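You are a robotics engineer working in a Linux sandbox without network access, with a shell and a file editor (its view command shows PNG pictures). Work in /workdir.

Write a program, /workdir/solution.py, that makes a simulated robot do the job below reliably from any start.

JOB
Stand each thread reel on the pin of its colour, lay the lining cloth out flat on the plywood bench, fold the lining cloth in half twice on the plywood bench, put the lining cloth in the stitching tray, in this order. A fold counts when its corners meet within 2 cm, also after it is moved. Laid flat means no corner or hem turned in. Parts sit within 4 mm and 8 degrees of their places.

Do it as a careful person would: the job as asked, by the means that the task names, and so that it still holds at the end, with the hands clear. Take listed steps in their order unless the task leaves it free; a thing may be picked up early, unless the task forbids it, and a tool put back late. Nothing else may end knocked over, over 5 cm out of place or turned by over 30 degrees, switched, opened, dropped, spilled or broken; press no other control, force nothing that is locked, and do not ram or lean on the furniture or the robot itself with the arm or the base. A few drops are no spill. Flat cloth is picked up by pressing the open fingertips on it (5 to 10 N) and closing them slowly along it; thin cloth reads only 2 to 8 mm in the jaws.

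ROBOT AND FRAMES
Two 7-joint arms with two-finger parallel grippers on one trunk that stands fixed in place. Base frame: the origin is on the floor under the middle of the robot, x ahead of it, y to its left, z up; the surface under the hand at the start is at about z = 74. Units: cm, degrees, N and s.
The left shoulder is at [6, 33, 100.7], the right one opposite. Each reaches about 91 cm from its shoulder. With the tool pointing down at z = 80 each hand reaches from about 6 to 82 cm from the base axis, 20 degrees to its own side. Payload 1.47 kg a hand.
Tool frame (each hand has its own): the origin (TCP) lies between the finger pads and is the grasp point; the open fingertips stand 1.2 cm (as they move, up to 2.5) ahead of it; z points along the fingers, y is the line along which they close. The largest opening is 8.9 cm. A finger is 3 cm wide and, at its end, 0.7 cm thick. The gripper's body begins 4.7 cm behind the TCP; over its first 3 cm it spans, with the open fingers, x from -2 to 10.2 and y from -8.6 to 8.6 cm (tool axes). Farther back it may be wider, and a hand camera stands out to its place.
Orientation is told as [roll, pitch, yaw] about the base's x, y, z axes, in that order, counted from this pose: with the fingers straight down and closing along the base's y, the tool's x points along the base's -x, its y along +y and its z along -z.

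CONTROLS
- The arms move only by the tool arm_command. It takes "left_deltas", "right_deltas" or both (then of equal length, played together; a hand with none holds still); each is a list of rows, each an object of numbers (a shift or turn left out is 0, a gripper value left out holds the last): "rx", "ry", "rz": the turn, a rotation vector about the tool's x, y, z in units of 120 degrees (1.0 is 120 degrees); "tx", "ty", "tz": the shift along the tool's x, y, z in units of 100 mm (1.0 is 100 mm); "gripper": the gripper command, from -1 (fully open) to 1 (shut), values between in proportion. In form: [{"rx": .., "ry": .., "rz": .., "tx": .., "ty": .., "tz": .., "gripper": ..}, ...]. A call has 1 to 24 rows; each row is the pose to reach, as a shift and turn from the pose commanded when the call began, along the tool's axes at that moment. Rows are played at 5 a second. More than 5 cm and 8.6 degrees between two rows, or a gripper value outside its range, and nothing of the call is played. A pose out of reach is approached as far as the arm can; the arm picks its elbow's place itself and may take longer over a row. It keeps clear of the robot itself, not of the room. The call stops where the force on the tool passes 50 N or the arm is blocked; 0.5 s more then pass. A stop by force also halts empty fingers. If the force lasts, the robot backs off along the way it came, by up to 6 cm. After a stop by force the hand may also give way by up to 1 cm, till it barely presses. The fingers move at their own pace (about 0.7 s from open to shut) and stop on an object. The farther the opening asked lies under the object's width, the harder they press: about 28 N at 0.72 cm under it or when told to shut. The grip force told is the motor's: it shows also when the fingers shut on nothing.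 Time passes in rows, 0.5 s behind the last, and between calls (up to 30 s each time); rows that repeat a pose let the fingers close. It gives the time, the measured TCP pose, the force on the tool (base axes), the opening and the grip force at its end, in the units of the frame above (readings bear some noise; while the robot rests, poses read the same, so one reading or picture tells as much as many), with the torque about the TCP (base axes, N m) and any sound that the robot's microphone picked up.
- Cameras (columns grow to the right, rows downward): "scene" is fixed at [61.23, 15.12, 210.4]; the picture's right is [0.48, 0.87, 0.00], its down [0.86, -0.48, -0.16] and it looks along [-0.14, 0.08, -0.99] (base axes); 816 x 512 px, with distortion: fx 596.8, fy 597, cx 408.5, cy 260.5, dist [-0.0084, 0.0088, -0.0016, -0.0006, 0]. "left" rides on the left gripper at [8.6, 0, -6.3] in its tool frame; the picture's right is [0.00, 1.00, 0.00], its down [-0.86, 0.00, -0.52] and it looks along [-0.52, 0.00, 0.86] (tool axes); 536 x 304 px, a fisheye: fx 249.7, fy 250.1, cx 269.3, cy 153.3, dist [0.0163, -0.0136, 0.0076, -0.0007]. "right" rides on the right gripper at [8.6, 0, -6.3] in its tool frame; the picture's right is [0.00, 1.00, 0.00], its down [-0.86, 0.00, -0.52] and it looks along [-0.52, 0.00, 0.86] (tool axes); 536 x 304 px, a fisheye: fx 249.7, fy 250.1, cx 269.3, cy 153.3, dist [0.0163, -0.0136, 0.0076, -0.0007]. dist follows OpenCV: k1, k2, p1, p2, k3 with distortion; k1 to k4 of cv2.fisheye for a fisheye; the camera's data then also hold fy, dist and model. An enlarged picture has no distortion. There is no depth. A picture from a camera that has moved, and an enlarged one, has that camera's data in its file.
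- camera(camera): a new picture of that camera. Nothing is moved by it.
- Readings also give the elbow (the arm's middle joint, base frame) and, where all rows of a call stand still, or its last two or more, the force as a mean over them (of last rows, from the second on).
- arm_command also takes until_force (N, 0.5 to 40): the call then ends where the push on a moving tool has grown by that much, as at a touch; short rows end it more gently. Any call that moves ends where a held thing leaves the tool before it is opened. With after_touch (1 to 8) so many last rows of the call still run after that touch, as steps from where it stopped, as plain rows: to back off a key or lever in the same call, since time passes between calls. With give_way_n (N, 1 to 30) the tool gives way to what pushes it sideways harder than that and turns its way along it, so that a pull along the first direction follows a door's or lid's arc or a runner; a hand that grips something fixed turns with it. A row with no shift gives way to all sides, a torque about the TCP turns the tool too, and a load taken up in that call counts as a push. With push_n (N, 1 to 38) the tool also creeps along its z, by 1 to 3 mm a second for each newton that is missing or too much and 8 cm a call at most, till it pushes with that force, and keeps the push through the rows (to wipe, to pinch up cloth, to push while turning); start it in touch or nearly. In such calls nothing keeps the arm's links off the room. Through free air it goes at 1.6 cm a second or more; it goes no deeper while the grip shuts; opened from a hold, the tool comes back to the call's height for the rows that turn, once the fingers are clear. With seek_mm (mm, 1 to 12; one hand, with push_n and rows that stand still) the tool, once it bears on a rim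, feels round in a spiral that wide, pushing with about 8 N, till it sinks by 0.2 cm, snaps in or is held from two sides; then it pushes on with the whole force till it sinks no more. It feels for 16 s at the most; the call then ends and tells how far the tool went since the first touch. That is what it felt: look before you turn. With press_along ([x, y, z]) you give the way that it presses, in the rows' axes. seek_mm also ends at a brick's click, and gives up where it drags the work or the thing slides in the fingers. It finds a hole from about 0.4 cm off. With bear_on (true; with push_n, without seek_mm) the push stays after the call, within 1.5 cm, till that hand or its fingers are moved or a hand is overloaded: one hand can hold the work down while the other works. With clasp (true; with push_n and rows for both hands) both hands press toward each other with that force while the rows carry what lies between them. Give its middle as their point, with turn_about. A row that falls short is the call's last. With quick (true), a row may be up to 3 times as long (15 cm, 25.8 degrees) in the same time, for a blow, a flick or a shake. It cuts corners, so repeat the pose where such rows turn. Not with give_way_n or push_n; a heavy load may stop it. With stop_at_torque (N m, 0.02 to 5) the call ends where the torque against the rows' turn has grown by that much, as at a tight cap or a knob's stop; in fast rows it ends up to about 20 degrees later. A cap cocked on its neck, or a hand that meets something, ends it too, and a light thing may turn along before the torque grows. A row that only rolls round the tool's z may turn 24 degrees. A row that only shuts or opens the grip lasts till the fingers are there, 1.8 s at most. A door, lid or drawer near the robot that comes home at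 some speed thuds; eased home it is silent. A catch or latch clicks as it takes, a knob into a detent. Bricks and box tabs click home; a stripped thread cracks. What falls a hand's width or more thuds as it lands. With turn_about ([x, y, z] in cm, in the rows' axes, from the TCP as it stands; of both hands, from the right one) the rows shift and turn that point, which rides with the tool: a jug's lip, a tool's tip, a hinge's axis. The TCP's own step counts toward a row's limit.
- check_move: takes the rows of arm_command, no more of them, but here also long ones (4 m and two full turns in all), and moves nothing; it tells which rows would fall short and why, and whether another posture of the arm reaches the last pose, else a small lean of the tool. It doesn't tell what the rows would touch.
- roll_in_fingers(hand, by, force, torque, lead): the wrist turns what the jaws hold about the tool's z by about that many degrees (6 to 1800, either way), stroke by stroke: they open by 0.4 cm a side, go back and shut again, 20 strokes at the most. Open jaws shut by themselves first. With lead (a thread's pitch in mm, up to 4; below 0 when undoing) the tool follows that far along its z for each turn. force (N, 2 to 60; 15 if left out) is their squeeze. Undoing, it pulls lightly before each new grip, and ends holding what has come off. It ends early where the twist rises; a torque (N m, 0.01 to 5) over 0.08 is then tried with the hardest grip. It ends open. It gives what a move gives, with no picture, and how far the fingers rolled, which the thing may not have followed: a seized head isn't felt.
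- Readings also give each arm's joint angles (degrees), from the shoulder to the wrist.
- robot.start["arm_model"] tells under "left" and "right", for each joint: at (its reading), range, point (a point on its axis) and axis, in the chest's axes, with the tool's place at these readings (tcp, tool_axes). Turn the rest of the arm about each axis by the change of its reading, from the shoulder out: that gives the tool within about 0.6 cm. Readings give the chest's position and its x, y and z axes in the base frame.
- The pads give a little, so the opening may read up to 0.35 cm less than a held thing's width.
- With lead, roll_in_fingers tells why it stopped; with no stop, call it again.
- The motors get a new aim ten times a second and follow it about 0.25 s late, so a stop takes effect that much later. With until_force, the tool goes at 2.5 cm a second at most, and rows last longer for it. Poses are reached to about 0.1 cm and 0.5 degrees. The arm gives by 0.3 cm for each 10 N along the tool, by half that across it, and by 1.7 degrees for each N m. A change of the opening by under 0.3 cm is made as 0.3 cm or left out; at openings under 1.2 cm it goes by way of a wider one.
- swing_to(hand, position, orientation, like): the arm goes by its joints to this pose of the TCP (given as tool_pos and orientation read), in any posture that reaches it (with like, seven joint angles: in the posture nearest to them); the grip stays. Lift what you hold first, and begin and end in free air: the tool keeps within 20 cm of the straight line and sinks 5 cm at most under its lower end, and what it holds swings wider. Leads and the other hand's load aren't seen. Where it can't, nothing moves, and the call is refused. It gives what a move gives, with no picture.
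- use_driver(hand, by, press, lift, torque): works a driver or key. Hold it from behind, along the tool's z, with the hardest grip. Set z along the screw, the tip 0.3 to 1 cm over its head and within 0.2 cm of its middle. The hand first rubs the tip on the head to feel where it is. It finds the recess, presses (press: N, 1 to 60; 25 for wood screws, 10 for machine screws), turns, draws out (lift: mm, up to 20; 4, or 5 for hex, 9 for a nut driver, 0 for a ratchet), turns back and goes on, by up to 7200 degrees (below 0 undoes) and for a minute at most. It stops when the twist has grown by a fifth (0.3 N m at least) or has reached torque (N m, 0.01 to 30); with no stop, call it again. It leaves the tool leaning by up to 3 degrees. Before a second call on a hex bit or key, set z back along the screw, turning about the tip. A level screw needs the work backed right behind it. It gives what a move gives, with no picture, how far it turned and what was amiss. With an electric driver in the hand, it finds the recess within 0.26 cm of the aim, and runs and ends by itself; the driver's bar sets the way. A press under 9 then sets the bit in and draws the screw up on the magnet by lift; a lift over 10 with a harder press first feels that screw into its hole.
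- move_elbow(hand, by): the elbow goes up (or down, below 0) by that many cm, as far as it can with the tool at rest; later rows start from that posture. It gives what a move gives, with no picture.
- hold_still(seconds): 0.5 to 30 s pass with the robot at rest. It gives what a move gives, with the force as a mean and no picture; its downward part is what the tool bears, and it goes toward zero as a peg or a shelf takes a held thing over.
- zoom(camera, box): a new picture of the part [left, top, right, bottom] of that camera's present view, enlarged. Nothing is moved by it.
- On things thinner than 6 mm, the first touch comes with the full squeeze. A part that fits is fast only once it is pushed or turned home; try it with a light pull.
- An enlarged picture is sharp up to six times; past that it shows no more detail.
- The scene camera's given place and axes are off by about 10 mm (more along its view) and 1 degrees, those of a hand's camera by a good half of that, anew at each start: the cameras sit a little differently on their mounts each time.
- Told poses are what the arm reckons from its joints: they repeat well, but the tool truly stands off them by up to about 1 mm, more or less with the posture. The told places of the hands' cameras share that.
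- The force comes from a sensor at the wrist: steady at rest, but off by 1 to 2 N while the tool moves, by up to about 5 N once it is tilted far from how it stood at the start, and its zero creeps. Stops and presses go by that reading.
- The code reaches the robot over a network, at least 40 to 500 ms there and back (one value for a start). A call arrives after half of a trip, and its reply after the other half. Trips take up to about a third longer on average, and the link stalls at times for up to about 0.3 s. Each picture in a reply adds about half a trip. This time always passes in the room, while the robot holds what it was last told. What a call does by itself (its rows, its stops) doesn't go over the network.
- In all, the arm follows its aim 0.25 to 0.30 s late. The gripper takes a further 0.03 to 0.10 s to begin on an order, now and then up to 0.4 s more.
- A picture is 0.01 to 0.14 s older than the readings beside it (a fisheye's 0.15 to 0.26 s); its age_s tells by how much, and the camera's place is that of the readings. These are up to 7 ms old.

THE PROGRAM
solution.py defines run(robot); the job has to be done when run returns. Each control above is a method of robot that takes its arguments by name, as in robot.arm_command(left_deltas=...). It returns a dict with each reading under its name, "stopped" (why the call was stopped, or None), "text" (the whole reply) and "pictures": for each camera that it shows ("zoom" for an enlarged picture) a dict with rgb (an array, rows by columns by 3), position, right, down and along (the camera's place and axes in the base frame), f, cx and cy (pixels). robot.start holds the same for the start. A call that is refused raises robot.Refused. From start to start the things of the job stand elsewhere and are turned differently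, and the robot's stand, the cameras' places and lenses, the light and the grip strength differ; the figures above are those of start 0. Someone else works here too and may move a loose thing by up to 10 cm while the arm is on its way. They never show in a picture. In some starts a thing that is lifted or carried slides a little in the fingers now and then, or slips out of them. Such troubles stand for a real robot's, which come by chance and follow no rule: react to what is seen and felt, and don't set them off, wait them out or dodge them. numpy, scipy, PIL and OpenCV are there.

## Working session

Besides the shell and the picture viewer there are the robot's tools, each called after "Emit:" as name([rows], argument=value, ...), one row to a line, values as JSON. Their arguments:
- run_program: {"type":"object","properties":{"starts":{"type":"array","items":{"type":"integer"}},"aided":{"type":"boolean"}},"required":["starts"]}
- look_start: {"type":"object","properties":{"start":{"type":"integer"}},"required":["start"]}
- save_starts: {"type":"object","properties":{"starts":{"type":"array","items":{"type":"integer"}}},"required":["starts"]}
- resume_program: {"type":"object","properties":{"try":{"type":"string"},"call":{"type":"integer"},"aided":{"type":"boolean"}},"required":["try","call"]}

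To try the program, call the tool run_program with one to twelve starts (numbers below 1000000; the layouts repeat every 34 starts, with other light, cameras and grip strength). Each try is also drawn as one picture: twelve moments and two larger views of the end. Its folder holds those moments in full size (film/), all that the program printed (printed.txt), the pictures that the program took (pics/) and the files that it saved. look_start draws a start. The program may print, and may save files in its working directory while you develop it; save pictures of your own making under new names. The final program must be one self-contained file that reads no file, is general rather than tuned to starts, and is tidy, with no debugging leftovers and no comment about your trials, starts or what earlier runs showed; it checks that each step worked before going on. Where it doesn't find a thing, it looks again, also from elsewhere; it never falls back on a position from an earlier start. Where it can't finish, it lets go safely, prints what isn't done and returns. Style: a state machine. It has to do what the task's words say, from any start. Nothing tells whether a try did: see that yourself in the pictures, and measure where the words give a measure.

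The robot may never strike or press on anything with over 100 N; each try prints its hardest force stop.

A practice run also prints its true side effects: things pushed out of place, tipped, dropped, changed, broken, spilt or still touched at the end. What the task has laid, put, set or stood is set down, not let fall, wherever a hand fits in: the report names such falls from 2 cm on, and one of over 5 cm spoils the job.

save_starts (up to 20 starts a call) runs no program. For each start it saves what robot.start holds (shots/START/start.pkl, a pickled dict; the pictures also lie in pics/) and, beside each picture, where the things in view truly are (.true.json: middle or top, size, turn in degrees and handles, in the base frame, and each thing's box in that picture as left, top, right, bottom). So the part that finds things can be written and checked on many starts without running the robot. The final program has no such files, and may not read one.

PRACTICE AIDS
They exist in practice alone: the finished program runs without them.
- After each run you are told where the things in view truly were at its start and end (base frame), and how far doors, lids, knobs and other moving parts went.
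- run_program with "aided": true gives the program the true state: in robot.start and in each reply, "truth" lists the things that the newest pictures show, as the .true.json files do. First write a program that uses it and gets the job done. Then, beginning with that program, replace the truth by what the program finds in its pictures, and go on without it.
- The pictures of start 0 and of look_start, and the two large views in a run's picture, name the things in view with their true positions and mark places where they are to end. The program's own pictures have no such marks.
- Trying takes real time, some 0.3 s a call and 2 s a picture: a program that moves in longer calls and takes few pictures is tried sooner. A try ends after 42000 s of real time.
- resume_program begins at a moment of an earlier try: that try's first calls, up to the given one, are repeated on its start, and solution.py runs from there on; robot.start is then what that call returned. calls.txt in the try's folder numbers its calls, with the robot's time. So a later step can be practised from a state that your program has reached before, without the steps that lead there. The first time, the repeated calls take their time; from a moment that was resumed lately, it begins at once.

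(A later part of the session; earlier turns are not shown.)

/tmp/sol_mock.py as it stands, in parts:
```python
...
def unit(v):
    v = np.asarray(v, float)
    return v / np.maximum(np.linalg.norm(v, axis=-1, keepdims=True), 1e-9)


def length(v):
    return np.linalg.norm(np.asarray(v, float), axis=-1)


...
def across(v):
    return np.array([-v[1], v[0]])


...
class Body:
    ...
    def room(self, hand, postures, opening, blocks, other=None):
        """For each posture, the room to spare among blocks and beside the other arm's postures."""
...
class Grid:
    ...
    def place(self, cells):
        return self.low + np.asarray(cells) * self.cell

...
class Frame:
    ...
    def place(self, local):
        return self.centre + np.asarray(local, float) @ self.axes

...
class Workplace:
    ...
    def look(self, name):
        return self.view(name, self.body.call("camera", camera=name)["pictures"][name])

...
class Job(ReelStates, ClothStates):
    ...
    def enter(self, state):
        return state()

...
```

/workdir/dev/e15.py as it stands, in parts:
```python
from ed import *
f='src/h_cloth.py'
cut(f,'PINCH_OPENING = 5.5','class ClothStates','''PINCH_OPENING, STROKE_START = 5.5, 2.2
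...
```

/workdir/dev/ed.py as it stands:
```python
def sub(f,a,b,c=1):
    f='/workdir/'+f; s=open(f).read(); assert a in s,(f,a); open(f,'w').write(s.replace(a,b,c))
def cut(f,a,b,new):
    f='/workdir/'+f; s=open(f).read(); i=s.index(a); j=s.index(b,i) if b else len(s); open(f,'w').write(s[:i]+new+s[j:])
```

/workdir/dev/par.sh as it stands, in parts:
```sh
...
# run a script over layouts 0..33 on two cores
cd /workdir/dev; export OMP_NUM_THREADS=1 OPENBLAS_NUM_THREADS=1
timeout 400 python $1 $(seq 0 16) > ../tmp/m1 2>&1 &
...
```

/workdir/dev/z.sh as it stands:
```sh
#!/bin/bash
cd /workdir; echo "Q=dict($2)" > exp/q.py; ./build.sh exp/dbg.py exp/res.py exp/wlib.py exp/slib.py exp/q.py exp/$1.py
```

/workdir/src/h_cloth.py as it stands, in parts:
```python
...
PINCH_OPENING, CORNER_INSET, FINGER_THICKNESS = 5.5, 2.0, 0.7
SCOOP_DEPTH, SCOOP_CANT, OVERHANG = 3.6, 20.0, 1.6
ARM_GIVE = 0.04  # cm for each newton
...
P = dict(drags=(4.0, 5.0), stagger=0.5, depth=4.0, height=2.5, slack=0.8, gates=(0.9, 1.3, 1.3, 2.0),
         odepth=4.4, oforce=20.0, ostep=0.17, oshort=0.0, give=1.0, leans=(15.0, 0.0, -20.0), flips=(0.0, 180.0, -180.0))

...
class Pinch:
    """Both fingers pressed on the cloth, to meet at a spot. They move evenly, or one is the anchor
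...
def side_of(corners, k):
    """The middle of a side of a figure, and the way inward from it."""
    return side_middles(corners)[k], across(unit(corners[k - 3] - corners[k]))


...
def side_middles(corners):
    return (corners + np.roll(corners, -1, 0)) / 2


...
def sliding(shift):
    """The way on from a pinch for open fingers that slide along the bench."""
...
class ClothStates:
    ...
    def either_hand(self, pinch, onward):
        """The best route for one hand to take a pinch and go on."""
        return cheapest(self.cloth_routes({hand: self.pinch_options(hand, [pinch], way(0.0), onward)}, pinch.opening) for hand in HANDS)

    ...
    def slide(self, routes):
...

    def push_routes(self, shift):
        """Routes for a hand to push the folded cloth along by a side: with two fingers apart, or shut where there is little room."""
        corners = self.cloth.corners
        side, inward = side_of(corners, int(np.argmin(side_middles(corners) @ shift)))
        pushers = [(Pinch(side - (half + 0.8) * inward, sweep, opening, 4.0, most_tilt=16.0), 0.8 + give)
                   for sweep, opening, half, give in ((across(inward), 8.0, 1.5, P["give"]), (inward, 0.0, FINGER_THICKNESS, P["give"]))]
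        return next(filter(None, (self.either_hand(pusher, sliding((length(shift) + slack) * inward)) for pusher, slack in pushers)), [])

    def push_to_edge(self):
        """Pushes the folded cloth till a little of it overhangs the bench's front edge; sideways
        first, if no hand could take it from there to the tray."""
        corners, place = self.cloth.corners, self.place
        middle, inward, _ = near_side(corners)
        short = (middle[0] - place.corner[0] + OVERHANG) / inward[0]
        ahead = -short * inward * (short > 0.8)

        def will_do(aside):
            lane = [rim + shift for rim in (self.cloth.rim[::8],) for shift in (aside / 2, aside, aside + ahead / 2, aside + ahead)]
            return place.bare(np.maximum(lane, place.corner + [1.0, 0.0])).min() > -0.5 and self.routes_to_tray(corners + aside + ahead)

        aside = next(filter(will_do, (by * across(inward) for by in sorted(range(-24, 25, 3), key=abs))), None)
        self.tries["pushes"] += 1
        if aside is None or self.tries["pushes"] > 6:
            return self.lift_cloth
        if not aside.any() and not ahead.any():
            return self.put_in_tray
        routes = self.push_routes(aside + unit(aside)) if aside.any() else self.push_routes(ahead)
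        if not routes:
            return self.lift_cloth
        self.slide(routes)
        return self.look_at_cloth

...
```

```bash
cd /workdir; cat exp/dbg.py exp/res.py exp/wlib.py; sed -n 1,60p exp/slib.py | cut -c1-200 | head -30; cat dev/last.sh; cat dev/ed.py; grep -v "^\s*$" runs/068*/printed.txt | cut -c1-220 | head -40
```

```text
import time as _time, json as _json, traceback as _tb
np.set_printoptions(precision=2,suppress=True,linewidth=200)
_t0=_time.time()
_log=open('log.txt','w')
_n=[0]
LIMIT=[3300,900]
class _Watchdog(BaseException): pass
_states=[0]; _cloth=[0]
def log(*a,**k): print(*a,file=_log,flush=True,**k)
def truth(b,name): return [t for t in b.readings.get('truth',[]) if t['name']==name]
def cloth_truth(b):
    c=truth(b,'lining cloth')
    return c[0] if c else None
_jl=open('joints.jsonl','w')
_call=Body.call
def _logged(self,control,**a):
    if _time.time()-_t0>LIMIT[0] or _n[0]>LIMIT[1]:
        log('WATCHDOG'); raise _Watchdog()
    _n[0]+=1; before={h:self.joints(h) for h in HANDS}
    try: r=_call(self,control,**a)
    except self.robot.Refused as e:
        log(f'  #{_n[0]} REFUSED',e); raise
    _jl.write(_json.dumps({'n':_n[0],'control':control,'args':a,**{k:v for k,v in r.items() if k not in('pictures',)}})+'\n'); _jl.flush()
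    if control in('camera','zoom'):
        log(f"  #{_n[0]} {control} {a['camera']}")
        for p in r['pictures'].values(): p['n']=_n[0]
        return r
    s=f"  #{_n[0]} [{r.get('time_s',0):.1f}s real {_time.time()-_t0:.0f} cpu {_time.process_time():.0f}] {control[:5]} { {k:v for k,v in a.items() if isinstance(v,(int,float))} or ''}"
    for h in HANDS:
        if h+'_deltas' in a or a.get('hand')==h:
            p=self.pose(h); s+=f" {h[0].upper()} {p.pos} h{p.heading:.0f} l{np.round(p.lean)} w{self.opening(h)} F{self.force(h)} T{np.round(np.array(r[h+'_wrist_torque'])@p.axes,2)}"
            if 'like' in a: s+=f" dq {np.abs(self.joints(h)-before[h]).max():.0f} off {np.abs(self.joints(h)-a['like']).max():.1f}"
    log(s)
    ex=[l for l in r['text'].split('\n') if not l.startswith(('left_','right_','chest','time_s','left joints','right joints','taken','stops so far','hardest'))]
    if ex: log('       ',' '.join(ex)[:260])
    c=cloth_truth(self)
    if c and _cloth[0] and control=='arm_command': log('      C',' '.join(','.join(map(str,p)) for p in c['own_corners']),c['lies_open'],c['top_z'])
    return r
Body.call=_logged
_enter=Job.enter
def _entered(self,state):
    _states[0]+=1
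    if _states[0]>600 or _time.time()-_t0>LIMIT[0]:
        log('WATCHDOG'); raise _Watchdog()
    log('STATE',state.__name__,*([self.colour,self.hand,self.tilt,self.spot] if 'reel' in state.__name__ else []))
    try: nxt=_enter(self,state)
    except (Setback,self.body.robot.Refused) as e:
        log('SETBACK',e); raise
    except Exception:
        log('CRASH',_tb.format_exc()); raise
    if state.__name__=='begin_cloth': _cloth[0]=1
    if state.__name__=='look_at_cloth':
        o=self.cloth; c=cloth_truth(self.body)
        log(f'  LOOK #{_n[0]} area {o.area:.0f} sides {o.sides} uneven {o.unevenness:.1f} folds {self.cloth_steps-1 if self.cloth_steps else None} stuck {self.tries["stuck"]}',c and (c['lies_open'],c['own_corners']))
    if state.__name__ in('survey','begin_cloth'):
        p=self.place
        for c in p.cameras.values(): log('CAM',c.name,c.error)
        log('PLACE',p.corner,p.tray,p.board,p.standing)
        _json.dump({'cams':{c.name:[c.error.tolist(),c.wood.tolist()] for c in p.cameras.values()},'corner':p.corner.tolist(),'tray':[*p.tray.centre,p.tray.yaw],'board':p.board and [*p.board.centre,p.board.yaw]},open('calib.json','w'))
    if state.__name__=='find_reel': log('  LYING',self.lying,self.place.standing.get(self.colour))
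    if self.body.readings.get('truth') and 'reel' in state.__name__ and state.__name__ not in('choose_reel','plan_reel'):
        log('  TRUTH',[(*t['centre'],t['tilt']) for t in truth(self.body,'thread reel')])
    return nxt
Job.enter=_entered
_pinch=Job.pinch
def _pinched(self,grips):
    _pinch(self,grips)
    for h,(p,t) in grips.items(): log(f'  PINCH {h} spot {p.spot} in {bearing(p.sweep):.0f} ridge {not p.anchored} open {p.opening} F {p.force} h{t.heading:.0f} lean {np.round(t.lean)} -> w {self.body.opening(h)}')
Job.pinch=_pinched
_trail=Job.trail_down
def _trailed(self,routes,speed):
    r=routes[0]; d=r.keys[-3].tips-r.keys[-7].tips
    log(f'  TRAIL hands {len(routes)} dir {bearing(d):.0f} run {length(d[:2]):.0f}',*[f'{r.hand} {r.keys[-3].tips} h{r.keys[-3].heading:.0f} l{np.round(r.keys[-3].lean)}' for r in routes])
    _trail(self,routes,speed)
Job.trail_down=_trailed
_run=run
def run(robot):
    try: _run(robot)
    except _Watchdog: print('WATCHDOG')

MOMENTS={'035_54:214': {'cams': {'scene': [[0.22043299486759615, -0.3550772660483711, 0.4424832158203254, 0.3586561301137584, 0.9675744669912706, -0.2493565285961421, 0.18512200081490748], [4.8948140144348145, 0.16216659545898438, -0.2533144950866699]], 'left': [[-0.3166910548586453, -0.052669923252704115, -0.13637172590731061, -0.03439784764310739, 0.33912569828910283, -0.11908812813830288, -0.02241302763852047], [5.0126800537109375, 0.1750936508178711, -0.3259315490722656]], 'right': [[0.05265500485750687, -0.044130326772984424, 0.8306796474143948, -0.3712822376145223, -0.33639716904266276, 0.7187610584525779, 0.16710556901437476], [4.993870258331299, 0.1497044563293457, -0.32964658737182617]]}, 'corner': [25.0, -57.5], 'tray': [53.54815093109147, -31.50142484233475, 252.96919265753937], 'board': [46.5, 39.5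, 168.0], 't': 482.4}, '035_93:182': {'cams': {'scene': [[0.3304476358904907, 0.4821248492656807, 0.6748902995162331, -0.7970148308191853, -0.28327399554543947, 1.3024038164120548, 0.17090015247492568], [4.947845458984375, 0.062131404876708984, -0.22957468032836914]], 'left': [[-0.3341664546879177, -0.06779566708673448, -0.42858091340537013, 0.20196311324037455, 0.09625833235748868, 0.31010081627975833, 0.10623061454298302], [4.894869327545166, 0.17612934112548828, -0.31287240982055664]], 'right': [[-0.10783043936141506, -0.4654520571298064, -0.31974551706459503, -0.6503885457080771, 0.7161676675657503, 0.8608204052150289, 0.2663308356065447], [5.006730556488037, 0.14884567260742188, -0.3067302703857422]]}, 'corner': [20.0, -62.0], 'tray': [61.83581770681502, -39.402380207342716, 259.39223174898507], 'board': [42.5, 36.0, 177.0], 't': 405.1}, '035_60:223': {'cams': {'scene': [[0.2623246521691955, 0.22589984466121704, -0.9395831283048236, 0.2208688826663211, 0.5018837729529452, 0.8493368858364111, -0.3095966169731269], [4.940126895904541, 0.10668420791625977, -0.2602829933166504]], 'left': [[0.13383782101050937, 0.05730362698435521, -0.3509025584765231, -0.2655622674539136, -0.18251522915648102, 0.1249647923205012, 0.07610065348861456], [5.003892421722412, 0.0912485122680664, -0.2682638168334961]], 'right': [[0.1800994165433404, 0.4267138758923428, -0.6678846027655043, -0.3067255119769834, -0.2968606091902107, -0.1324664398179537, -0.3721987553171732], [5.111556053161621, 0.09255123138427734, -0.2601323127746582]]}, 'corner': [25.0, -52.5], 'tray': [57.654865588575525, -25.647869967590292, 322.39335213053846], 'board': [44.0, 45.5, 165.0], 't': 539.0}, '035_37:221': {'cams': {'scene': [[-0.382197112594392, 0.21391488216668605, 1.0899340621468359, 0.3084475458441536, -0.45352104741728466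, 0.2471589259263505, 0.1903622730041885], [5.11423921585083, 0.1639547348022461, -0.32277345657348633]], 'left': [[-0.7579496202425925, -0.15082317279107657, 0.7454969797859736, -0.3091608158584396, 0.30661266037242696, -0.0445626257116484, 0.14412680795408225], [5.064444065093994, 0.12851905822753906, -0.3019247055053711]], 'right': [[-0.06213441340877511, -0.42575417543977434, 0.18233479940542777, -0.4197535976632633, 0.432260238918482, -0.2904259111195321, -0.3694437339128486], [5.01716423034668, 0.21227359771728516, -0.3352069854736328]]}, 'corner': [20.0, -57.5], 'tray': [56.37475762472631, -28.984090347678954, 21.698425303003155], 'board': [39.5, 39.5, 0.0], 't': 519.9}}
MOMENTS['065_54:235']=dict(MOMENTS['035_54:214'],t=509.4)
class _Proxy:
    def __init__(s,r,start): s._r,s.start=r,start
    def __getattr__(s,k): return getattr(s._r,k)
def resumed(robot):
    st=dict(robot.start); st.update(robot.hold_still(seconds=.5)); pics={}
    for c in('left','right','scene'):
        r=robot.camera(camera=c); pics[c]=r['pictures'][c]
    st['pictures']=pics; st['truth']=r.get('truth',[])
    name=min(MOMENTS,key=lambda k:abs(MOMENTS[k]['t']+2-st['time_s'])); M=MOMENTS[name]; log('MOMENT',name,st['time_s'])
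    global find_bench,_t0
    _t0=_time.time()
    fb=find_bench; find_bench=lambda v:np.array(M['corner'])
    j=Job(_Proxy(robot,st)); p=j.place; find_bench=fb
    for c,(e,w) in M['cams'].items(): p.cameras[c].error=np.array(e); p.cameras[c].wood=np.array(w,np.float32)
    p.doubt=0.; p.tray=Frame(np.array(M['tray'][:2]),M['tray'][2]); p.board=M['board'] and Frame(np.array(M['board'][:2]),M['board'][2])
    for t in truth(j.body,'stitching tray'):
        if 'centre' in t and length(np.array(t['centre'][:2])-p.tray.centre)>1.5: log('TRAY MOVED',t)
    for c,t in zip(COLOURS,truth(j.body,'thread reel')):
        if t['centre'][2]>78.5: p.seated=set(COLOURS)
        else: p.standing[c]=np.array(t['centre'])+[0,0,2.8]
    _json.dump({k:v for k,v in M.items() if k!='t'},open('calib.json','w'))
    j.begin_cloth(); _cloth[0]=1
    return name,j
def CT(j): return np.array(cloth_truth(j.body)['own_corners'])
def run(robot):
    try: experiment(*resumed(robot))
    except _Watchdog: print('WATCHDOG')
    except Exception: log('CRASH',_tb.format_exc()); print(_tb.format_exc()[-600:])

from PIL import Image
_shots=[]
def _add(r,tag):
    s=min(400/r.shape[1],300/r.shape[0]); im=np.zeros((300,400,3),np.uint8); r=cv2.resize(r,None,fx=s,fy=s,interpolation=cv2.INTER_AREA)[:300,:400]; im[:r.shape[0],:r.shape[1]]=r
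    cv2.putText(im,tag,(4,16),0,.5,(255,255,0),1); _shots.append(im); sheet()
def snap(j,hand,tag='',box=(148,110,388,290)):
    r=j.body.call('zoom',camera=hand,box=list(box))['pictures']['zoom']['rgb']; _add(np.clip(255*(r/255.)**.8,0,255).astype(np.uint8),tag)
def snap_at(j,hand,point,tag='',half=60):
    v=j.place.view(hand,j.body.call('camera',camera=hand)['pictures'][hand]); c=v.pixels(np.array(point,float),anywhere=True); c=np.clip(c,[half*4/3,half],[535-half*4/3,303-half])
    snap(j,hand,tag,[int(x) for x in(c[0]-half*4/3,c[1]-half,c[0]+half*4/3,c[1]+half)])
def snap_scene(j,tag=''):
    c=j.cloth.rim; _add(j.place.look_closer(at(c[::5,None]+4*spokes(8),74.)).picture['rgb'],tag)
def sheet(n=4):
    s=_shots+[0*_shots[0]]*(-len(_shots)%n)
    Image.fromarray(np.vstack([np.hstack(s[k:k+n]) for k in range(0,len(s),n)])).save('sheet.png')
def CT(j): return np.array(cloth_truth(j.body)['own_corners'])
def note(j,tag):
    C=CT(j); log('NOTE',tag,f'S {length(C[:,None]-C).max():.1f}',' '.join(','.join(f'{v:.1f}' for v in c) for c in C),cloth_truth(j.body)['top_z'],[j.body.opening(h) for h in HANDS])
def scooping(turn,spot,z,opening):
    """the lower finger's tip at a spot"""
    y=turn.axes[:,1]; y=y*np.sign(y[2])
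    return turn.touching(at(spot+opening/2*y[:2],z),opening)
def goto(j,hand,poses,opening=6.):
    r=j.body.best_route(hand,[(k,p if isinstance(p,list) else [p]) for k,p in enumerate(poses)],opening,j.place.blocks()); j.body.travel(r,j.place.overall(80.)); return r
def ruck(j,hand,spot,sweep,op,to,force):
    b=j.body; pinch=Pinch(spot,sweep,op,force,most_tilt=7)
    R=j.cloth_routes({hand:j.pinch_options(hand,[pinch],way(0.),lambda p,t:[(0.,[])])}); j.approach(R); turn=R[0].note[1]
    aims,heights=j.press({hand:R[0].note},{hand:op}); z=heights[hand]
    steps=[(o,z) for o in(op,*np.linspace(op,to,round(1.5+1.6*(op-to))),to)]+[(to+.4,z+.8),(to+1.,z+2.),(to+1.5,z+4.),(to+1.5,z+7.),(to+1.5,z+10)]
    b.check(b.play({hand:[(pinch.pose(turn,o,h),o) for o,h in steps]},aims))
def strokes(j,grips,plan,rise,tags=True):
    """plan: for each hand the (from,to) openings of its strokes"""
    b=j.body; aims,heights=j.press(grips,{h:plan[h][0][0] for h in grips}); tracks={}
    n=len(next(iter(plan.values())))
    for k in range(n):
        for h,(pinch,turn) in grips.items():
            op,to=plan[h][k]; z=heights[h]; steps=[]
            if k: was=plan[h][k-1][1]; steps=[(was,BENCH_Z+.3),(was+.5,BENCH_Z+.9),((was+op)/2,BENCH_Z+1.1),(op,BENCH_Z+1.1),(op,BENCH_Z+1.1),(op,BENCH_Z+.4),(op,z)]
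            steps+=[(o,z) for o in(op,*np.linspace(op,to,8),to)]
            tracks[h]=[(pinch.pose(turn,o,y),o) for o,y in steps]
        b.check(b.play(tracks,aims)); aims={h:t[-1][0] for h,t in tracks.items()}
        if tags: snap(j,'right',f'stroke {k}',(168,130,368,280)); note(j,'stroke')
    for h,(pinch,turn) in grips.items():
        to=plan[h][-1][1]; tracks[h]=[(pinch.pose(turn,o,BENCH_Z+y),o) for o,y in[(to,.3),(to,rise),(to,rise),*[(o,rise) for o in np.linspace(to,0,6)],(0,rise),(0,rise)]]
    b.check(b.play(tracks,aims)); j.holding=dict(grips)
    if tags: snap(j,'right','shut',(168,130,368,280)); snap(j,'left','shut',(168,130,368,280)); note(j,'shut')

def look(j,tag):
    nxt=j.enter(j.look_at_cloth); note(j,tag); snap_scene(j,tag); return nxt
def about_anchor(turn,anchor,inward,opening,cant):
    pose=turn.leaning(cant*inward); y=pose.axes[:,1]; y=y*np.sign(y[:2]@inward)
    return pose.to(anchor-opening/2*y-tip_ahead(opening)*pose.axes[:,2])
def push(j,over=2.1,force=4.):
    C=j.cloth.corners; M=side_middles(C); k=int(np.argmin(M[:,0])); along=unit(C[k-1]-C[k-2]); inward=unit(M[k-2]-M[k])
    dist=M[k][0]-(j.place.corner[0]-over); gap=1.2
    pinch=Pinch(M[k-2]+(1.5+gap)*inward,along,8.,force,most_tilt=7)
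    R=cheapest(j.cloth_routes({h:j.slide_options(h,[pinch],-(dist/inward[0]+gap)*inward)}) for h in HANDS)
    j.slide(R)
def scoop(j,depth=3.6,cant=28.,force=6.,lean=30.,back_cant=0.):
    b=j.body; C=j.cloth.corners; M=side_middles(C); k=int(np.argmin(M[:,0])); u=across(unit(C[k-3]-C[k])); span=length(M[k-2]-M[k])
    A=at(M[k]+depth*u,BENCH_Z+.3); c=math.cos(math.radians(cant)); o0=(depth+.8)*c; o1=(depth-.3)*c
    bay=j.place.tray.place(TRAY_BAY); hang=span-depth+1.5; R=None
    for _,back,gate,quarter in sorted(j.entries(A[:2],-u),key=lambda e:length(e[2]-A[:2])+25*(e[3]==1)):
        half,over=TRAY_BAY_HALF[quarter%2],(SEATED_TOP_Z if quarter==1 else TRAY_RIM_Z)+6.5
        goal=bay-(half-depth-min(3.,2*half-span-2.5))*back; plans=[]
        path=[(gate-2*back,SEATED_TOP_Z+hang,0.),(gate-2*back,BENCH_Z+hang+.5,10.),(gate-9*back,over+3,lean),(bay+(half-6.5)*back,over+1,lean),(goal+2.5*back,TRAY_FLOOR_Z+4.,lean),(goal,TRAY_FLOOR_Z+1
        for h in HANDS:
            opts=[]
            for side,tilt,other in itertools.product((90,-90),(0,10,-10,20,-20),(0,1)):
                turn=b.arm[h].unwound(Pose.tilted(A,bearing(u)+side,0.)); sw=wrap(bearing(-back)-bearing(-u)); sw-=360*np.sign(sw)*other
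                if tilt: continue
                g=about_anchor(turn,A,u,o0,cant); up=about_anchor(turn,A,u,0.,0.)
                keys=[g.shifted([3.,0,0]).at_height(TRAVEL_Z),g.shifted(-3*g.axes[:,2]),g,up,up.shifted(at(1.*u,5.)),up.shifted(at(6*u,hang)),up.shifted(at(8*u,hang+7.))]
                keys+=[Pose(A,turn.heading+sw,tuple(-l*back)).touching(at(p,z)) for p,z,l in path]
                opened=keys[-1].touching(at(goal+0*back,TRAY_FLOOR_Z+1.),3.)
                opts.append((abs(sw)/20,keys+[opened,opened.at_height(TRAVEL_Z)],turn))
#!/bin/bash
cd /workdir; d=$(ls -d runs/* | tail -1); echo $d $(date +%H:%M); grep -E "PINCH|LOOK|SETB|CRASH|Error|NOTE" $d/log.txt | sed -E 's/(uneven \S+ folds \S+).*/\1/' | cut -c1-230 | uniq | tail -${1:-12}; cp $d/sheet.png tmp/a.png
def sub(f,a,b,c=1):
    f='/workdir/'+f; s=open(f).read(); assert a in s,(f,a); open(f,'w').write(s.replace(a,b,c))
def cut(f,a,b,new):
    f='/workdir/'+f; s=open(f).read(); i=s.index(a); j=s.index(b,i) if b else len(s); open(f,'w').write(s[:i]+new+s[j:])
```

```bash
cd /workdir; cat src/b_arm.py | sed -n 1,110p
```

```text
# ---------------------------------------------------------------- arm model

# The stretched right arm, seen from its shoulder; the left one is its mirror image.
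JOINT_POINTS = np.array([[0, 0, 0], [0, 0, 0], [0, 0, 29.3], [5.25, 0, 29.3],
                         [-2.5, 0, 63.55], [-2.5, 0, 63.55], [-10.1, 0, 73.25]])
TCP_POINT = np.array([-10.1, 0, 88.25])
JOINT_LOW = np.array([-168, -62, -80, 22, -168, -88, -168])
JOINT_HIGH = np.array([168, 112, 80, 172, 168, 170, 168])
# Balls that cover the links: link, middle, radius.
ARM_BALLS = np.array([
    [0, 0, 0, -14, 6.5], [0, 0, 0, -6, 6.5], [1, 0, 6, 0, 7], [1, 0, 5, 9, 6], [1, 0, 0, 17, 6], [2, 2, 1, 24, 6], [2, 5.25, 2, 29.3, 6],
    [3, 5.25, -7, 29.3, 6], [3, 1, -7, 34, 5.5], [3, -2.5, -4, 38, 5.5], [3, -2.5, 0, 42, 5.5],
    [4, -2.5, 0, 48, 5], [4, -2.5, -3.5, 54, 4], [4, -2.5, -6, 59, 4], [4, -2.5, -5, 63.55, 5],
    [5, -2.5, 0, 63.55, 5], [5, -2.5, 5, 63.55, 5], [5, -10.1, 4, 63.55, 5], [5, -10.1, 0, 64.5, 5],
    [5, -10.1, 0, 70, 5]])
UPPER_ARM = 10  # so many of them reach to just past the elbow
# Balls that cover the gripper and its camera, in the tool's frame.
HAND_BALLS = np.array([
    [0, 0, -13, 4.2], [0, 2.6, -9.5, 3], [0, -2.6, -9.5, 3], [0, 0, -6.7, 2.2],
    [5.5, 0, -12, 1.8], [8.8, 0, -10, 1.8], [9.0, 1.0, -7.0, 2.2], [9.0, -1.0, -7.0, 2.2], [-4, 0, -13, 3.2]])
# The same for a finger: x, out from its pad, back from its tip, radius.
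FINGER_BALLS = np.array([
    [1.05, 0.35, 0.5, 0.55], [-1.05, 0.35, 0.5, 0.55], [0, 0.35, 0.5, 0.55],
    [0.9, 0.6, 1.9, 0.75], [-0.9, 0.6, 1.9, 0.75], [0.7, 0.9, 3.4, 1.0], [-0.7, 0.9, 3.4, 1.0],
    [0, 1.3, 4.9, 1.5], [0.9, 2.6, 6.2, 1.6], [-0.9, 2.6, 6.2, 1.6]])


@dataclass(frozen=True)
class Pose:
    """A tool pose. heading: the bearing of the camera's side with the fingers down.
    lean: the way in which the fingers are then tipped, as long as the angle in degrees."""
    pos: np.ndarray
    heading: float
    lean: tuple = (0.0, 0.0)

    @cached_property
    def axes(self):
        c, s = way(self.heading)
        upright = np.array([[c, s, 0.0], [s, -c, 0.0], [0.0, 0.0, -1.0]])
        return turning([self.lean[1], -self.lean[0], 0.0]) @ upright

    @staticmethod
    def tilted(pos, heading, tilt=0.0):
        return Pose(np.asarray(pos, float), heading, tuple(tilt * way(heading)))

    @staticmethod
    def from_axes(pos, axes):
        lean = unit(axes[:2, 2]) * math.degrees(math.acos(np.clip(-axes[2, 2], -1, 1)))
        return Pose(np.asarray(pos, float), bearing(axes[:, 0] @ turning([lean[1], -lean[0], 0.0])), tuple(lean))

    def to(self, pos):
        return replace(self, pos=np.asarray(pos, float))

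    def shifted(self, by):
        by = np.asarray(by, float)
        return self.to(self.pos + (by if len(by) == 3 else at(by, 0.0)))

    def raised(self, by):
        return self.shifted(by * UP)

    def at_height(self, z):
        return self.to(at(self.pos, z))

    def touching(self, point, opening=0.0):
        """The same turn, with the fingertips over a point and their lowest corner at its height."""
        x, y, z = self.axes.T
        return self.to(point + (1.5 * abs(x[2]) + (opening / 2 + 0.7) * abs(y[2])) * UP - tip_ahead(opening) * z)

    def turned(self, angle, about):
        """Turned about an upright line through a point."""
        turn = turning(angle * UP)
        return Pose(about + turn @ (self.pos - about), self.heading + angle, tuple(turn[:2, :2] @ self.lean))

    def leaning(self, by):
        return replace(self, lean=tuple(np.add(self.lean, by)))

    @property
    def tips(self):
        return self.pos + tip_ahead(0.0) * self.axes[:, 2]

    def is_near(self, other):
        return length(self.pos - other.pos) < 1.0 and np.abs(self.axes - other.axes).max() < 0.2

    def blend(self, other, t):
        lean = np.array(self.lean) * (1 - t) + np.array(other.lean) * t
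        return Pose(self.pos * (1 - t) + other.pos * t,
                    self.heading * (1 - t) + other.heading * t, tuple(lean))


def tip_ahead(opening):
    """How far the fingertips stand ahead of the TCP; they swing on links of 5.5 cm."""
    return np.sqrt(5.5 ** 2 - (np.asarray(opening) / 2 - 0.9) ** 2) - 3.0


class Arm:
    """Kinematics of one arm, for many postures (rows of joint angles) at once."""

    def __init__(self, hand, chest):
        self.side = SIDE[hand]
        self.shoulder = np.asarray(chest) + [6.0, 33.0 * self.side, 0.0]

    def outward(self, pos):
        return bearing(np.asarray(pos)[:2] - self.shoulder[:2])

    def unwound(self, pose, roll=0.0):
        """The same pose, with its heading within half a turn of where a roll of the wrist points."""
        near = self.outward(pose.pos) + self.side * roll
        return replace(pose, heading=near + wrap(pose.heading - near))
```

```bash
cd /workdir; cat > /tmp/e.py <<'E'
import sys; sys.path.insert(0,'/workdir/dev')
from ed import *
f='src/h_cloth.py'
cut(f,'    def push_routes(self, shift):','    def push_to_edge','''    def push_routes(self, shift, along_fold):
        """Routes for a hand to push the folded cloth by a side. Along the first fold it is stiff, and two
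        fingers push, apart if there is room. Across it one finger pushes, and the other keeps it from arching up."""
        corners = self.cloth.corners
        side, inward = side_of(corners, int(np.argmin(side_middles(corners) @ shift)))
        pushers = [Pinch(side - 2.3 * inward, across(inward), 8.0, 4.0, most_tilt=16.0), Pinch(side - 1.5 * inward, inward, 0.0, 4.0, most_tilt=16.0)]
        if not along_fold:
            pushers = [Pinch(side + 7.6 * inward, inward, 8.4, 4.0, True, P["hold"], 16.0)]
        return next(filter(None, (self.either_hand(pusher, sliding((length(shift) + 0.8 + P["give"]) * inward)) for pusher in pushers)), [])

''')
sub(f,"routes = self.push_routes(aside + unit(aside)) if aside.any() else self.push_routes(ahead)","routes = self.push_routes(aside + unit(aside), True) if aside.any() else self.push_routes(ahead, False)")
sub(f,"give=1.0,","give=0.3, hold=1.2,")
E
python /tmp/e.py; cat > exp/v5.py <<'E'
def experiment(name,j):
    j.folds=2; j.place.seated=set(); P['gates']=(.9,2.,3.,3.); P.update(Q)
    look(j,'packet'); R=j.push_routes(np.array([0,9.]),True); j.slide(R); nxt=look(j,'aside')
    for n in range(5):
        if nxt is None or nxt==j.lift_cloth: break
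        tag=nxt.__name__; nxt=j.enter(nxt)
        if nxt==j.look_at_cloth: nxt=look(j,tag)
E
dev/z.sh v5 "hold=1.2"; grep -n "hold" src/h_cloth.py | grep P | head -3
```

```text
224:        """Pinches the cloth at the beginning of routes. Returns whether all hands hold it."""
388:        held = length(body.pose("left").tips - body.pose("right").tips) - P["slack"] if len(self.holding) == 2 else 0.0
545:            pushers = [Pinch(side + 7.6 * inward, inward, 8.4, 4.0, True, P["hold"], 16.0)]
```

Emit:
resume_program(try="065_start54", call=235, aided=true)

```text
start 54: the program ran to its end; ended at 608 s after 73 calls; force stops 0; side effects: none; picture: runs/069_start54/film.png
truly, at the start (base frame, cm): stitching tray middle [53.5, -31.5, 76.7], turned -107.0 degrees; thread reel middle [48.2, 25.4, 76.8], turned 66.0 degrees; thread reel middle [65.4, 40.9, 76.8], turned 28.0 degrees; thread reel middle [46.1, 39.0, 77.7], turned -103.0 degrees; thread reel middle [52.1, 37.6, 77.7], turned -103.0 degrees; thread reel middle [55.7, 26.3, 76.8], turned 60.0 degrees; lining cloth middle [50.4, 6.6, 76.1], its own corners [[56.4, 12.8, 74.1], [61.0, 2.3, 74.1], [47.2, -4.9, 74.1], [38.3, 17.3, 74.1]], 28% lying open; plywood bench top [64.5, 0.7, 74.0], turned -90.0 degrees; stitching tray top [50.1, -30.4, 74.5], turned -107.0 degrees; reel board middle [46.1, 39.0, 74.4], turned -103.0 degrees
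truly, at the end (base frame, cm): stitching tray middle [53.5, -31.5, 76.7], turned -107.0 degrees; thread reel middle [55.7, 44.8, 76.8], turned 81.0 degrees; thread reel middle [65.4, 40.9, 76.8], turned 28.0 degrees; thread reel middle [46.1, 39.0, 77.7], turned -103.0 degrees; thread reel middle [52.1, 37.6, 77.7], turned -103.0 degrees; thread reel middle [51.9, 49.4, 76.8], turned 87.0 degrees; lining cloth middle [35.0, 8.2, 74.2], its own corners [[25.5, -1.3, 74.4], [25.5, -1.4, 74.1], [25.5, -1.5, 74.1], [25.6, -1.7, 74.3]], 26% lying open; plywood bench top [64.5, 0.7, 74.0], turned -90.0 degrees; stitching tray top [50.1, -30.4, 74.5], turned -107.0 degrees; reel board middle [46.1, 39.0, 74.4], turned -103.0 degrees
```

```bash
cd /workdir; dev/last.sh 30
```

```text
runs/069_start54 22:23
  LOOK #2 area 416 sides [19.28 21.47 18.63 21.98] uneven 0.3 folds 2
NOTE packet S 1.2 37.6,-8.9,74.8 37.2,-8.1,74.1 37.3,-8.2,74.1 37.5,-9.2,74.4 75.8 [3.01, 3.52]
  LOOK #13 area 410 sides [18.78 21.69 18.23 22.06] uneven 0.3 folds 2
NOTE aside S 0.4 37.1,0.1,74.4 37.0,0.0,74.1 37.1,-0.1,74.1 37.2,-0.3,74.3 75.2 [8.03, 3.52]
  LOOK #24 area 409 sides [19.18 21.35 18.32 21.85] uneven 0.4 folds 2
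NOTE push_to_edge S 0.4 25.8,-1.2,74.4 25.7,-1.3,74.1 25.8,-1.4,74.1 25.9,-1.5,74.3 75.2 [8.45, 3.52]
  LOOK #35 area 409 sides [19.2  21.36 18.29 21.81] uneven 0.4 folds 2
NOTE push_to_edge S 0.4 25.5,-1.3,74.4 25.5,-1.4,74.1 25.5,-1.5,74.1 25.6,-1.6,74.3 75.2 [8.45, 3.52]
  LOOK #46 area 408 sides [19.19 21.28 18.31 21.76] uneven 0.4 folds 2
NOTE push_to_edge S 0.4 25.5,-1.3,74.4 25.5,-1.4,74.1 25.5,-1.5,74.1 25.6,-1.7,74.3 75.2 [8.45, 3.52]
  LOOK #57 area 406 sides [19.18 21.22 18.33 21.63] uneven 0.4 folds 2
NOTE push_to_edge S 0.4 25.5,-1.3,74.4 25.5,-1.4,74.1 25.5,-1.5,74.1 25.6,-1.7,74.3 75.2 [8.45, 3.52]
  LOOK #68 area 406 sides [19.18 21.22 18.34 21.6 ] uneven 0.4 folds 2
NOTE push_to_edge S 0.4 25.5,-1.3,74.4 25.5,-1.4,74.1 25.5,-1.5,74.1 25.6,-1.7,74.3 75.2 [8.45, 3.52]
```

```bash
cd /workdir; sed -n '/#13 /,/#37 /p' runs/069*/log.txt | cut -c1-210 | grep -v "camera\|zoom" | head -60
```

```text
  LOOK #13 area 410 sides [18.78 21.69 18.23 22.06] uneven 0.3 folds 2 stuck 0 (0.26, [[37.1, 0.1, 74.4], [37.0, 0.0, 74.1], [37.1, -0.1, 74.1], [37.2, -0.3, 74.3]])
NOTE aside S 0.4 37.1,0.1,74.4 37.0,0.0,74.1 37.1,-0.1,74.1 37.2,-0.3,74.3 75.2 [8.03, 3.52]
STATE push_to_edge
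  #15 [532.8s real 27 cpu 2] swing  L [55.33  9.34 90.96] h-89 l[-7. -0.] w8.03 F[ 0.1 -0.7  0.4] T[-0.02 -0.11 -0.  ] dq 56 off 0.5
  #16 [533.8s real 27 cpu 2] arm_c  L [55.45  9.68 83.09] h-89 l[-7. -0.] w8.45 F[ 0.4 -0.6  0.7] T[-0.04 -0.1   0.01]
      C 37.1,0.1,74.4 37.0,0.0,74.1 37.1,-0.1,74.1 37.2,-0.3,74.3 0.26 75.2
  #17 [536.5s real 28 cpu 2] arm_c {'until_force': 15.0} L [55.3   9.52 77.75] h-89 l[-7. -0.] w8.45 F[ 0.3 -0.6  0.5] T[-0.03 -0.1  -0.  ]
      C 37.1,0.1,74.4 37.0,0.0,74.1 37.1,-0.1,74.1 37.2,-0.3,74.3 0.26 75.2
  #18 [537.7s real 29 cpu 2] arm_c  L [55.42  9.47 75.91] h-89 l[-7. -0.] w8.45 F[ 0.1 -0.3  1.4] T[ 0.01 -0.07  0.  ]
      C 37.1,0.1,74.4 37.0,0.0,74.1 37.1,-0.1,74.1 37.2,-0.3,74.3 0.26 75.2
  #19 [538.5s real 30 cpu 2] arm_c  L [55.48  9.48 75.86] h-89 l[-7. -0.] w8.48 F[ 0.1 -0.2  3.2] T[ 0.09 -0.09 -0.  ]
      C 37.1,0.1,74.4 37.0,0.0,74.1 37.1,-0.1,74.1 37.2,-0.3,74.3 0.26 75.2
  #20 [542.9s real 43 cpu 2] arm_c  L [41.12  9.21 75.86] h-89 l[-6. -0.] w8.51 F[3.  0.5 4.8] T[ 0.19 -0.07 -0.04]
      C 26.1,-1.1,74.4 26.1,-1.2,74.1 26.2,-1.4,74.1 26.2,-1.5,74.3 0.25 75.7
  #21 [544.5s real 47 cpu 2] arm_c  L [40.85  9.25 90.83] h-89 l[-8. -0.] w8.45 F[ 0.4 -0.8  0.2] T[-0.06 -0.12  0.  ]
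      C 25.8,-1.2,74.4 25.7,-1.3,74.1 25.8,-1.4,74.1 25.9,-1.5,74.3 0.26 75.2
STATE look_at_cloth
  #22 [547.2s real 48 cpu 2] swing  L [32.05 47.99 95.  ] h15 l[-0.  0.] w8.45 F[ 0.4 -0.6  0.3] T[ 0.11 -0.01  0.01] dq 56 off 1.0
  LOOK #24 area 409 sides [19.18 21.35 18.32 21.85] uneven 0.4 folds 2 stuck 0 (0.26, [[25.8, -1.2, 74.4], [25.7, -1.3, 74.1], [25.8, -1.4, 74.1], [25.9, -1.5, 74.3]])
NOTE push_to_edge S 0.4 25.8,-1.2,74.4 25.7,-1.3,74.1 25.8,-1.4,74.1 25.9,-1.5,74.3 75.2 [8.45, 3.52]
STATE push_to_edge
  #26 [550.5s real 52 cpu 3] swing  L [43.31  9.06 91.01] h-87 l[-7. -0.] w8.45 F[ 0.3 -0.3  0.3] T[-0.04 -0.07  0.01] dq 52 off 8.4
  #27 [552.3s real 53 cpu 3] arm_c  L [43.26  9.37 82.97] h-87 l[-7. -0.] w8.45 F[ 0.5 -0.5  0.4] T[-0.06 -0.1   0.01]
      C 25.8,-1.2,74.4 25.7,-1.3,74.1 25.8,-1.4,74.1 25.9,-1.5,74.3 0.26 75.2
  #28 [555.0s real 55 cpu 3] arm_c {'until_force': 15.0} L [43.16  9.2  77.83] h-87 l[-7. -0.] w8.45 F[ 0.4 -0.5  0.7] T[-0.04 -0.09  0.01]
      C 25.8,-1.2,74.4 25.7,-1.3,74.1 25.8,-1.4,74.1 25.9,-1.5,74.3 0.26 75.2
  #29 [556.2s real 55 cpu 3] arm_c  L [43.26  9.21 75.92] h-86 l[-7. -0.] w8.45 F[ 0.1 -0.3  1.7] T[ 0.01 -0.12 -0.01]
      C 25.8,-1.2,74.4 25.7,-1.3,74.1 25.8,-1.4,74.1 25.9,-1.5,74.3 0.26 75.2
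  #30 [557.0s real 56 cpu 3] arm_c  L [43.34  9.19 75.86] h-86 l[-7. -0.] w8.48 F[0.4 0.3 3.6] T[ 0.07 -0.1  -0.01]
      C 25.8,-1.2,74.4 25.7,-1.3,74.1 25.8,-1.4,74.1 25.9,-1.5,74.3 0.26 75.2
  #31 [559.3s real 61 cpu 3] arm_c  L [40.84  8.99 75.87] h-86 l[-6. -0.] w8.51 F[2.7 0.  4. ] T[ 0.16 -0.13 -0.  ]
      C 25.8,-1.1,74.4 25.7,-1.3,74.1 25.8,-1.4,74.1 25.9,-1.5,74.3 0.25 75.7
  #32 [560.7s real 65 cpu 3] arm_c  L [40.57  9.11 90.75] h-86 l[-8. -0.] w8.45 F[ 0.4 -0.5  0.3] T[-0.04 -0.09  0.01]
      C 25.5,-1.3,74.4 25.5,-1.4,74.1 25.5,-1.5,74.1 25.6,-1.6,74.3 0.26 75.2
STATE look_at_cloth
  #33 [562.7s real 66 cpu 3] swing  L [31.95 48.07 95.03] h15 l[ 0. -0.] w8.45 F[ 0.4 -0.6  0.6] T[ 0.11 -0.02  0.01] dq 51 off 1.0
  LOOK #35 area 409 sides [19.2  21.36 18.29 21.81] uneven 0.4 folds 2 stuck 0 (0.26, [[25.5, -1.3, 74.4], [25.5, -1.4, 74.1], [25.5, -1.5, 74.1], [25.6, -1.6, 74.3]])
NOTE push_to_edge S 0.4 25.5,-1.3,74.4 25.5,-1.4,74.1 25.5,-1.5,74.1 25.6,-1.6,74.3 75.2 [8.45, 3.52]
STATE push_to_edge
  #37 [566.7s real 70 cpu 4] swing  L [42.83  9.29 91.06] h-85 l[-7. -0.] w8.45 F[ 0.3 -0.6  0.5] T[-0.04 -0.11  0.01] dq 55 off 5.4
```

View /workdir/tmp/a.png

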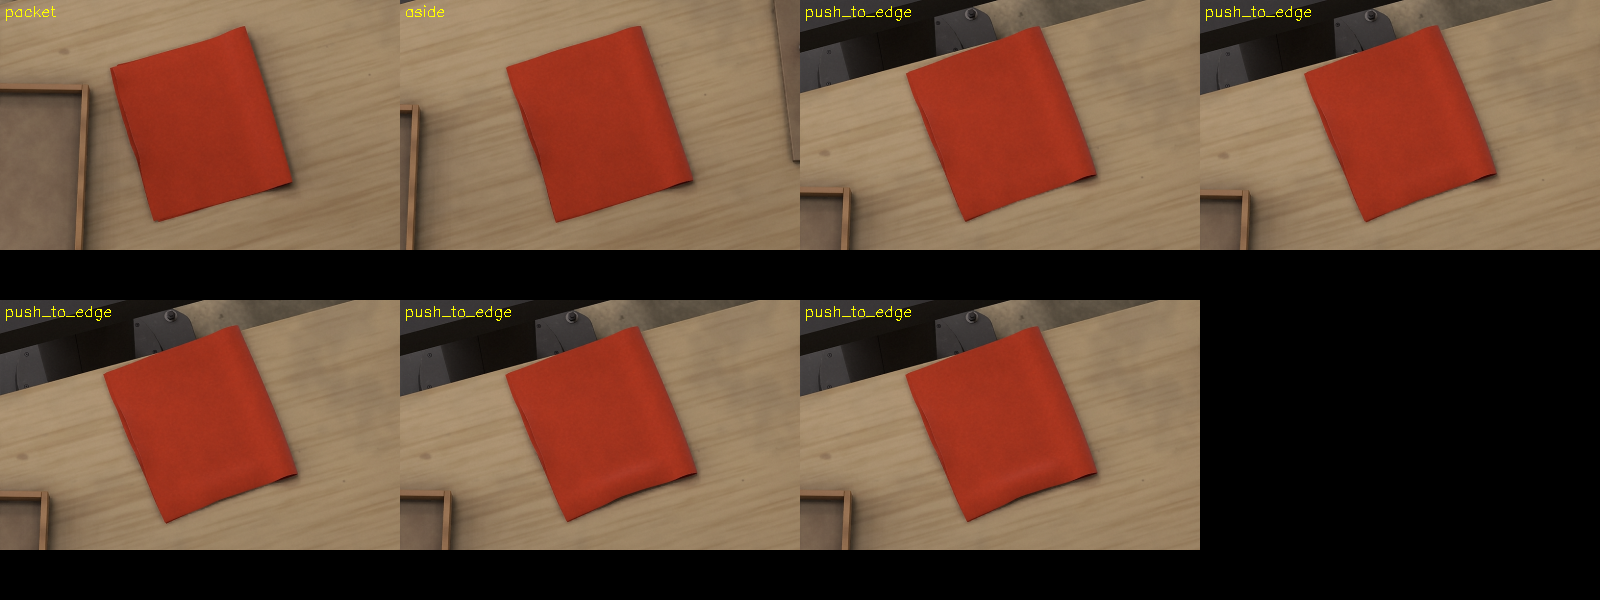

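```bash
cd /workdir; cat > /tmp/e.py <<'E'
import sys; sys.path.insert(0,'/workdir/dev')
from ed import *
f='src/h_cloth.py'
sub(f,"sliding((length(shift) + 0.8 + P[\"give\"]) * inward)","sliding((length(shift) + 0.8) * inward)")
sub(f,"routes = self.push_routes(aside + unit(aside), True) if aside.any() else self.push_routes(ahead, False)",
"routes = self.push_routes(aside + 1.5 * unit(aside), True) if aside.any() else self.push_routes(ahead - (1.4 + 0.4 * self.tries[\"pushes\"]) * inward, False)")
sub(f,"(short > 0.8)","(short > OVERHANG - 0.6)")
sub(f,"SCOOP_DEPTH, SCOOP_CANT, OVERHANG = 3.6, 20.0, 1.6","SCOOP_DEPTH, SCOOP_CANT, OVERHANG = 4.0, 20.0, 1.7")
E
python /tmp/e.py; dev/z.sh v5 "hold=1.2"
```

```text
(no output)
```

Emit:
resume_program(try="065_start54", call=235, aided=true)

```text
start 54: the program ran to its end; ended at 587 s after 45 calls; force stops 0; side effects: none; picture: runs/070_start54/film.png
truly, at the start (base frame, cm): stitching tray middle [53.5, -31.5, 76.7], turned -107.0 degrees; thread reel middle [48.2, 25.4, 76.8], turned 66.0 degrees; thread reel middle [65.4, 40.9, 76.8], turned 28.0 degrees; thread reel middle [46.1, 39.0, 77.7], turned -103.0 degrees; thread reel middle [52.1, 37.6, 77.7], turned -103.0 degrees; thread reel middle [55.7, 26.3, 76.8], turned 60.0 degrees; lining cloth middle [50.4, 6.6, 76.1], its own corners [[56.4, 12.8, 74.1], [61.0, 2.3, 74.1], [47.2, -4.9, 74.1], [38.3, 17.3, 74.1]], 28% lying open; plywood bench top [64.5, 0.7, 74.0], turned -90.0 degrees; stitching tray top [50.1, -30.4, 74.5], turned -107.0 degrees; reel board middle [46.1, 39.0, 74.4], turned -103.0 degrees
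truly, at the end (base frame, cm): stitching tray middle [53.5, -31.5, 76.7], turned -107.0 degrees; thread reel middle [55.7, 44.8, 76.8], turned 81.0 degrees; thread reel middle [65.4, 40.9, 76.8], turned 28.0 degrees; thread reel middle [46.1, 39.0, 77.7], turned -103.0 degrees; thread reel middle [52.1, 37.6, 77.7], turned -103.0 degrees; thread reel middle [51.9, 49.4, 76.8], turned 87.0 degrees; lining cloth middle [42.2, -18.6, 76.1], its own corners [[53.2, -39.9, 74.7], [34.5, -22.8, 76.3], [24.6, -9.7, 74.1], [27.3, -11.6, 74.1]], 36% lying open; plywood bench top [64.5, 0.7, 74.0], turned -90.0 degrees; stitching tray top [50.1, -30.4, 74.5], turned -107.0 degrees; reel board middle [46.1, 39.0, 74.4], turned -103.0 degrees
```

```bash
cd /workdir; dev/last.sh 30
```

```text
runs/070_start54 22:27
  LOOK #2 area 416 sides [19.28 21.47 18.63 21.98] uneven 0.3 folds 2
NOTE packet S 1.2 37.6,-8.9,74.8 37.2,-8.1,74.1 37.3,-8.2,74.1 37.5,-9.2,74.4 75.8 [3.01, 3.52]
  LOOK #13 area 410 sides [18.83 21.62 18.21 22.09] uneven 0.3 folds 2
NOTE aside S 0.4 37.1,-0.2,74.4 37.0,-0.3,74.1 37.0,-0.4,74.1 37.2,-0.6,74.3 75.2 [8.03, 3.52]
  LOOK #24 area 410 sides [19.17 21.47 18.33 21.84] uneven 0.5 folds 2
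NOTE push_to_edge S 0.4 24.3,-1.8,74.4 24.2,-1.9,74.1 24.2,-2.0,74.1 24.4,-2.2,74.3 75.4 [8.45, 3.52]
  PINCH right spot [27.12  7.69] in 6 ridge True open 4.51052457977236 F 6.0 h96 lean [-0.  0.] -> w 1.28
  LOOK #40 area 547 sides [41.95 11.88 34.19 20.27] uneven 2.3 folds 2
NOTE put_in_tray S 41.6 53.2,-39.9,74.7 34.5,-22.8,76.3 24.6,-9.7,74.1 27.3,-11.6,74.1 79.2 [8.45, 5.06]
```

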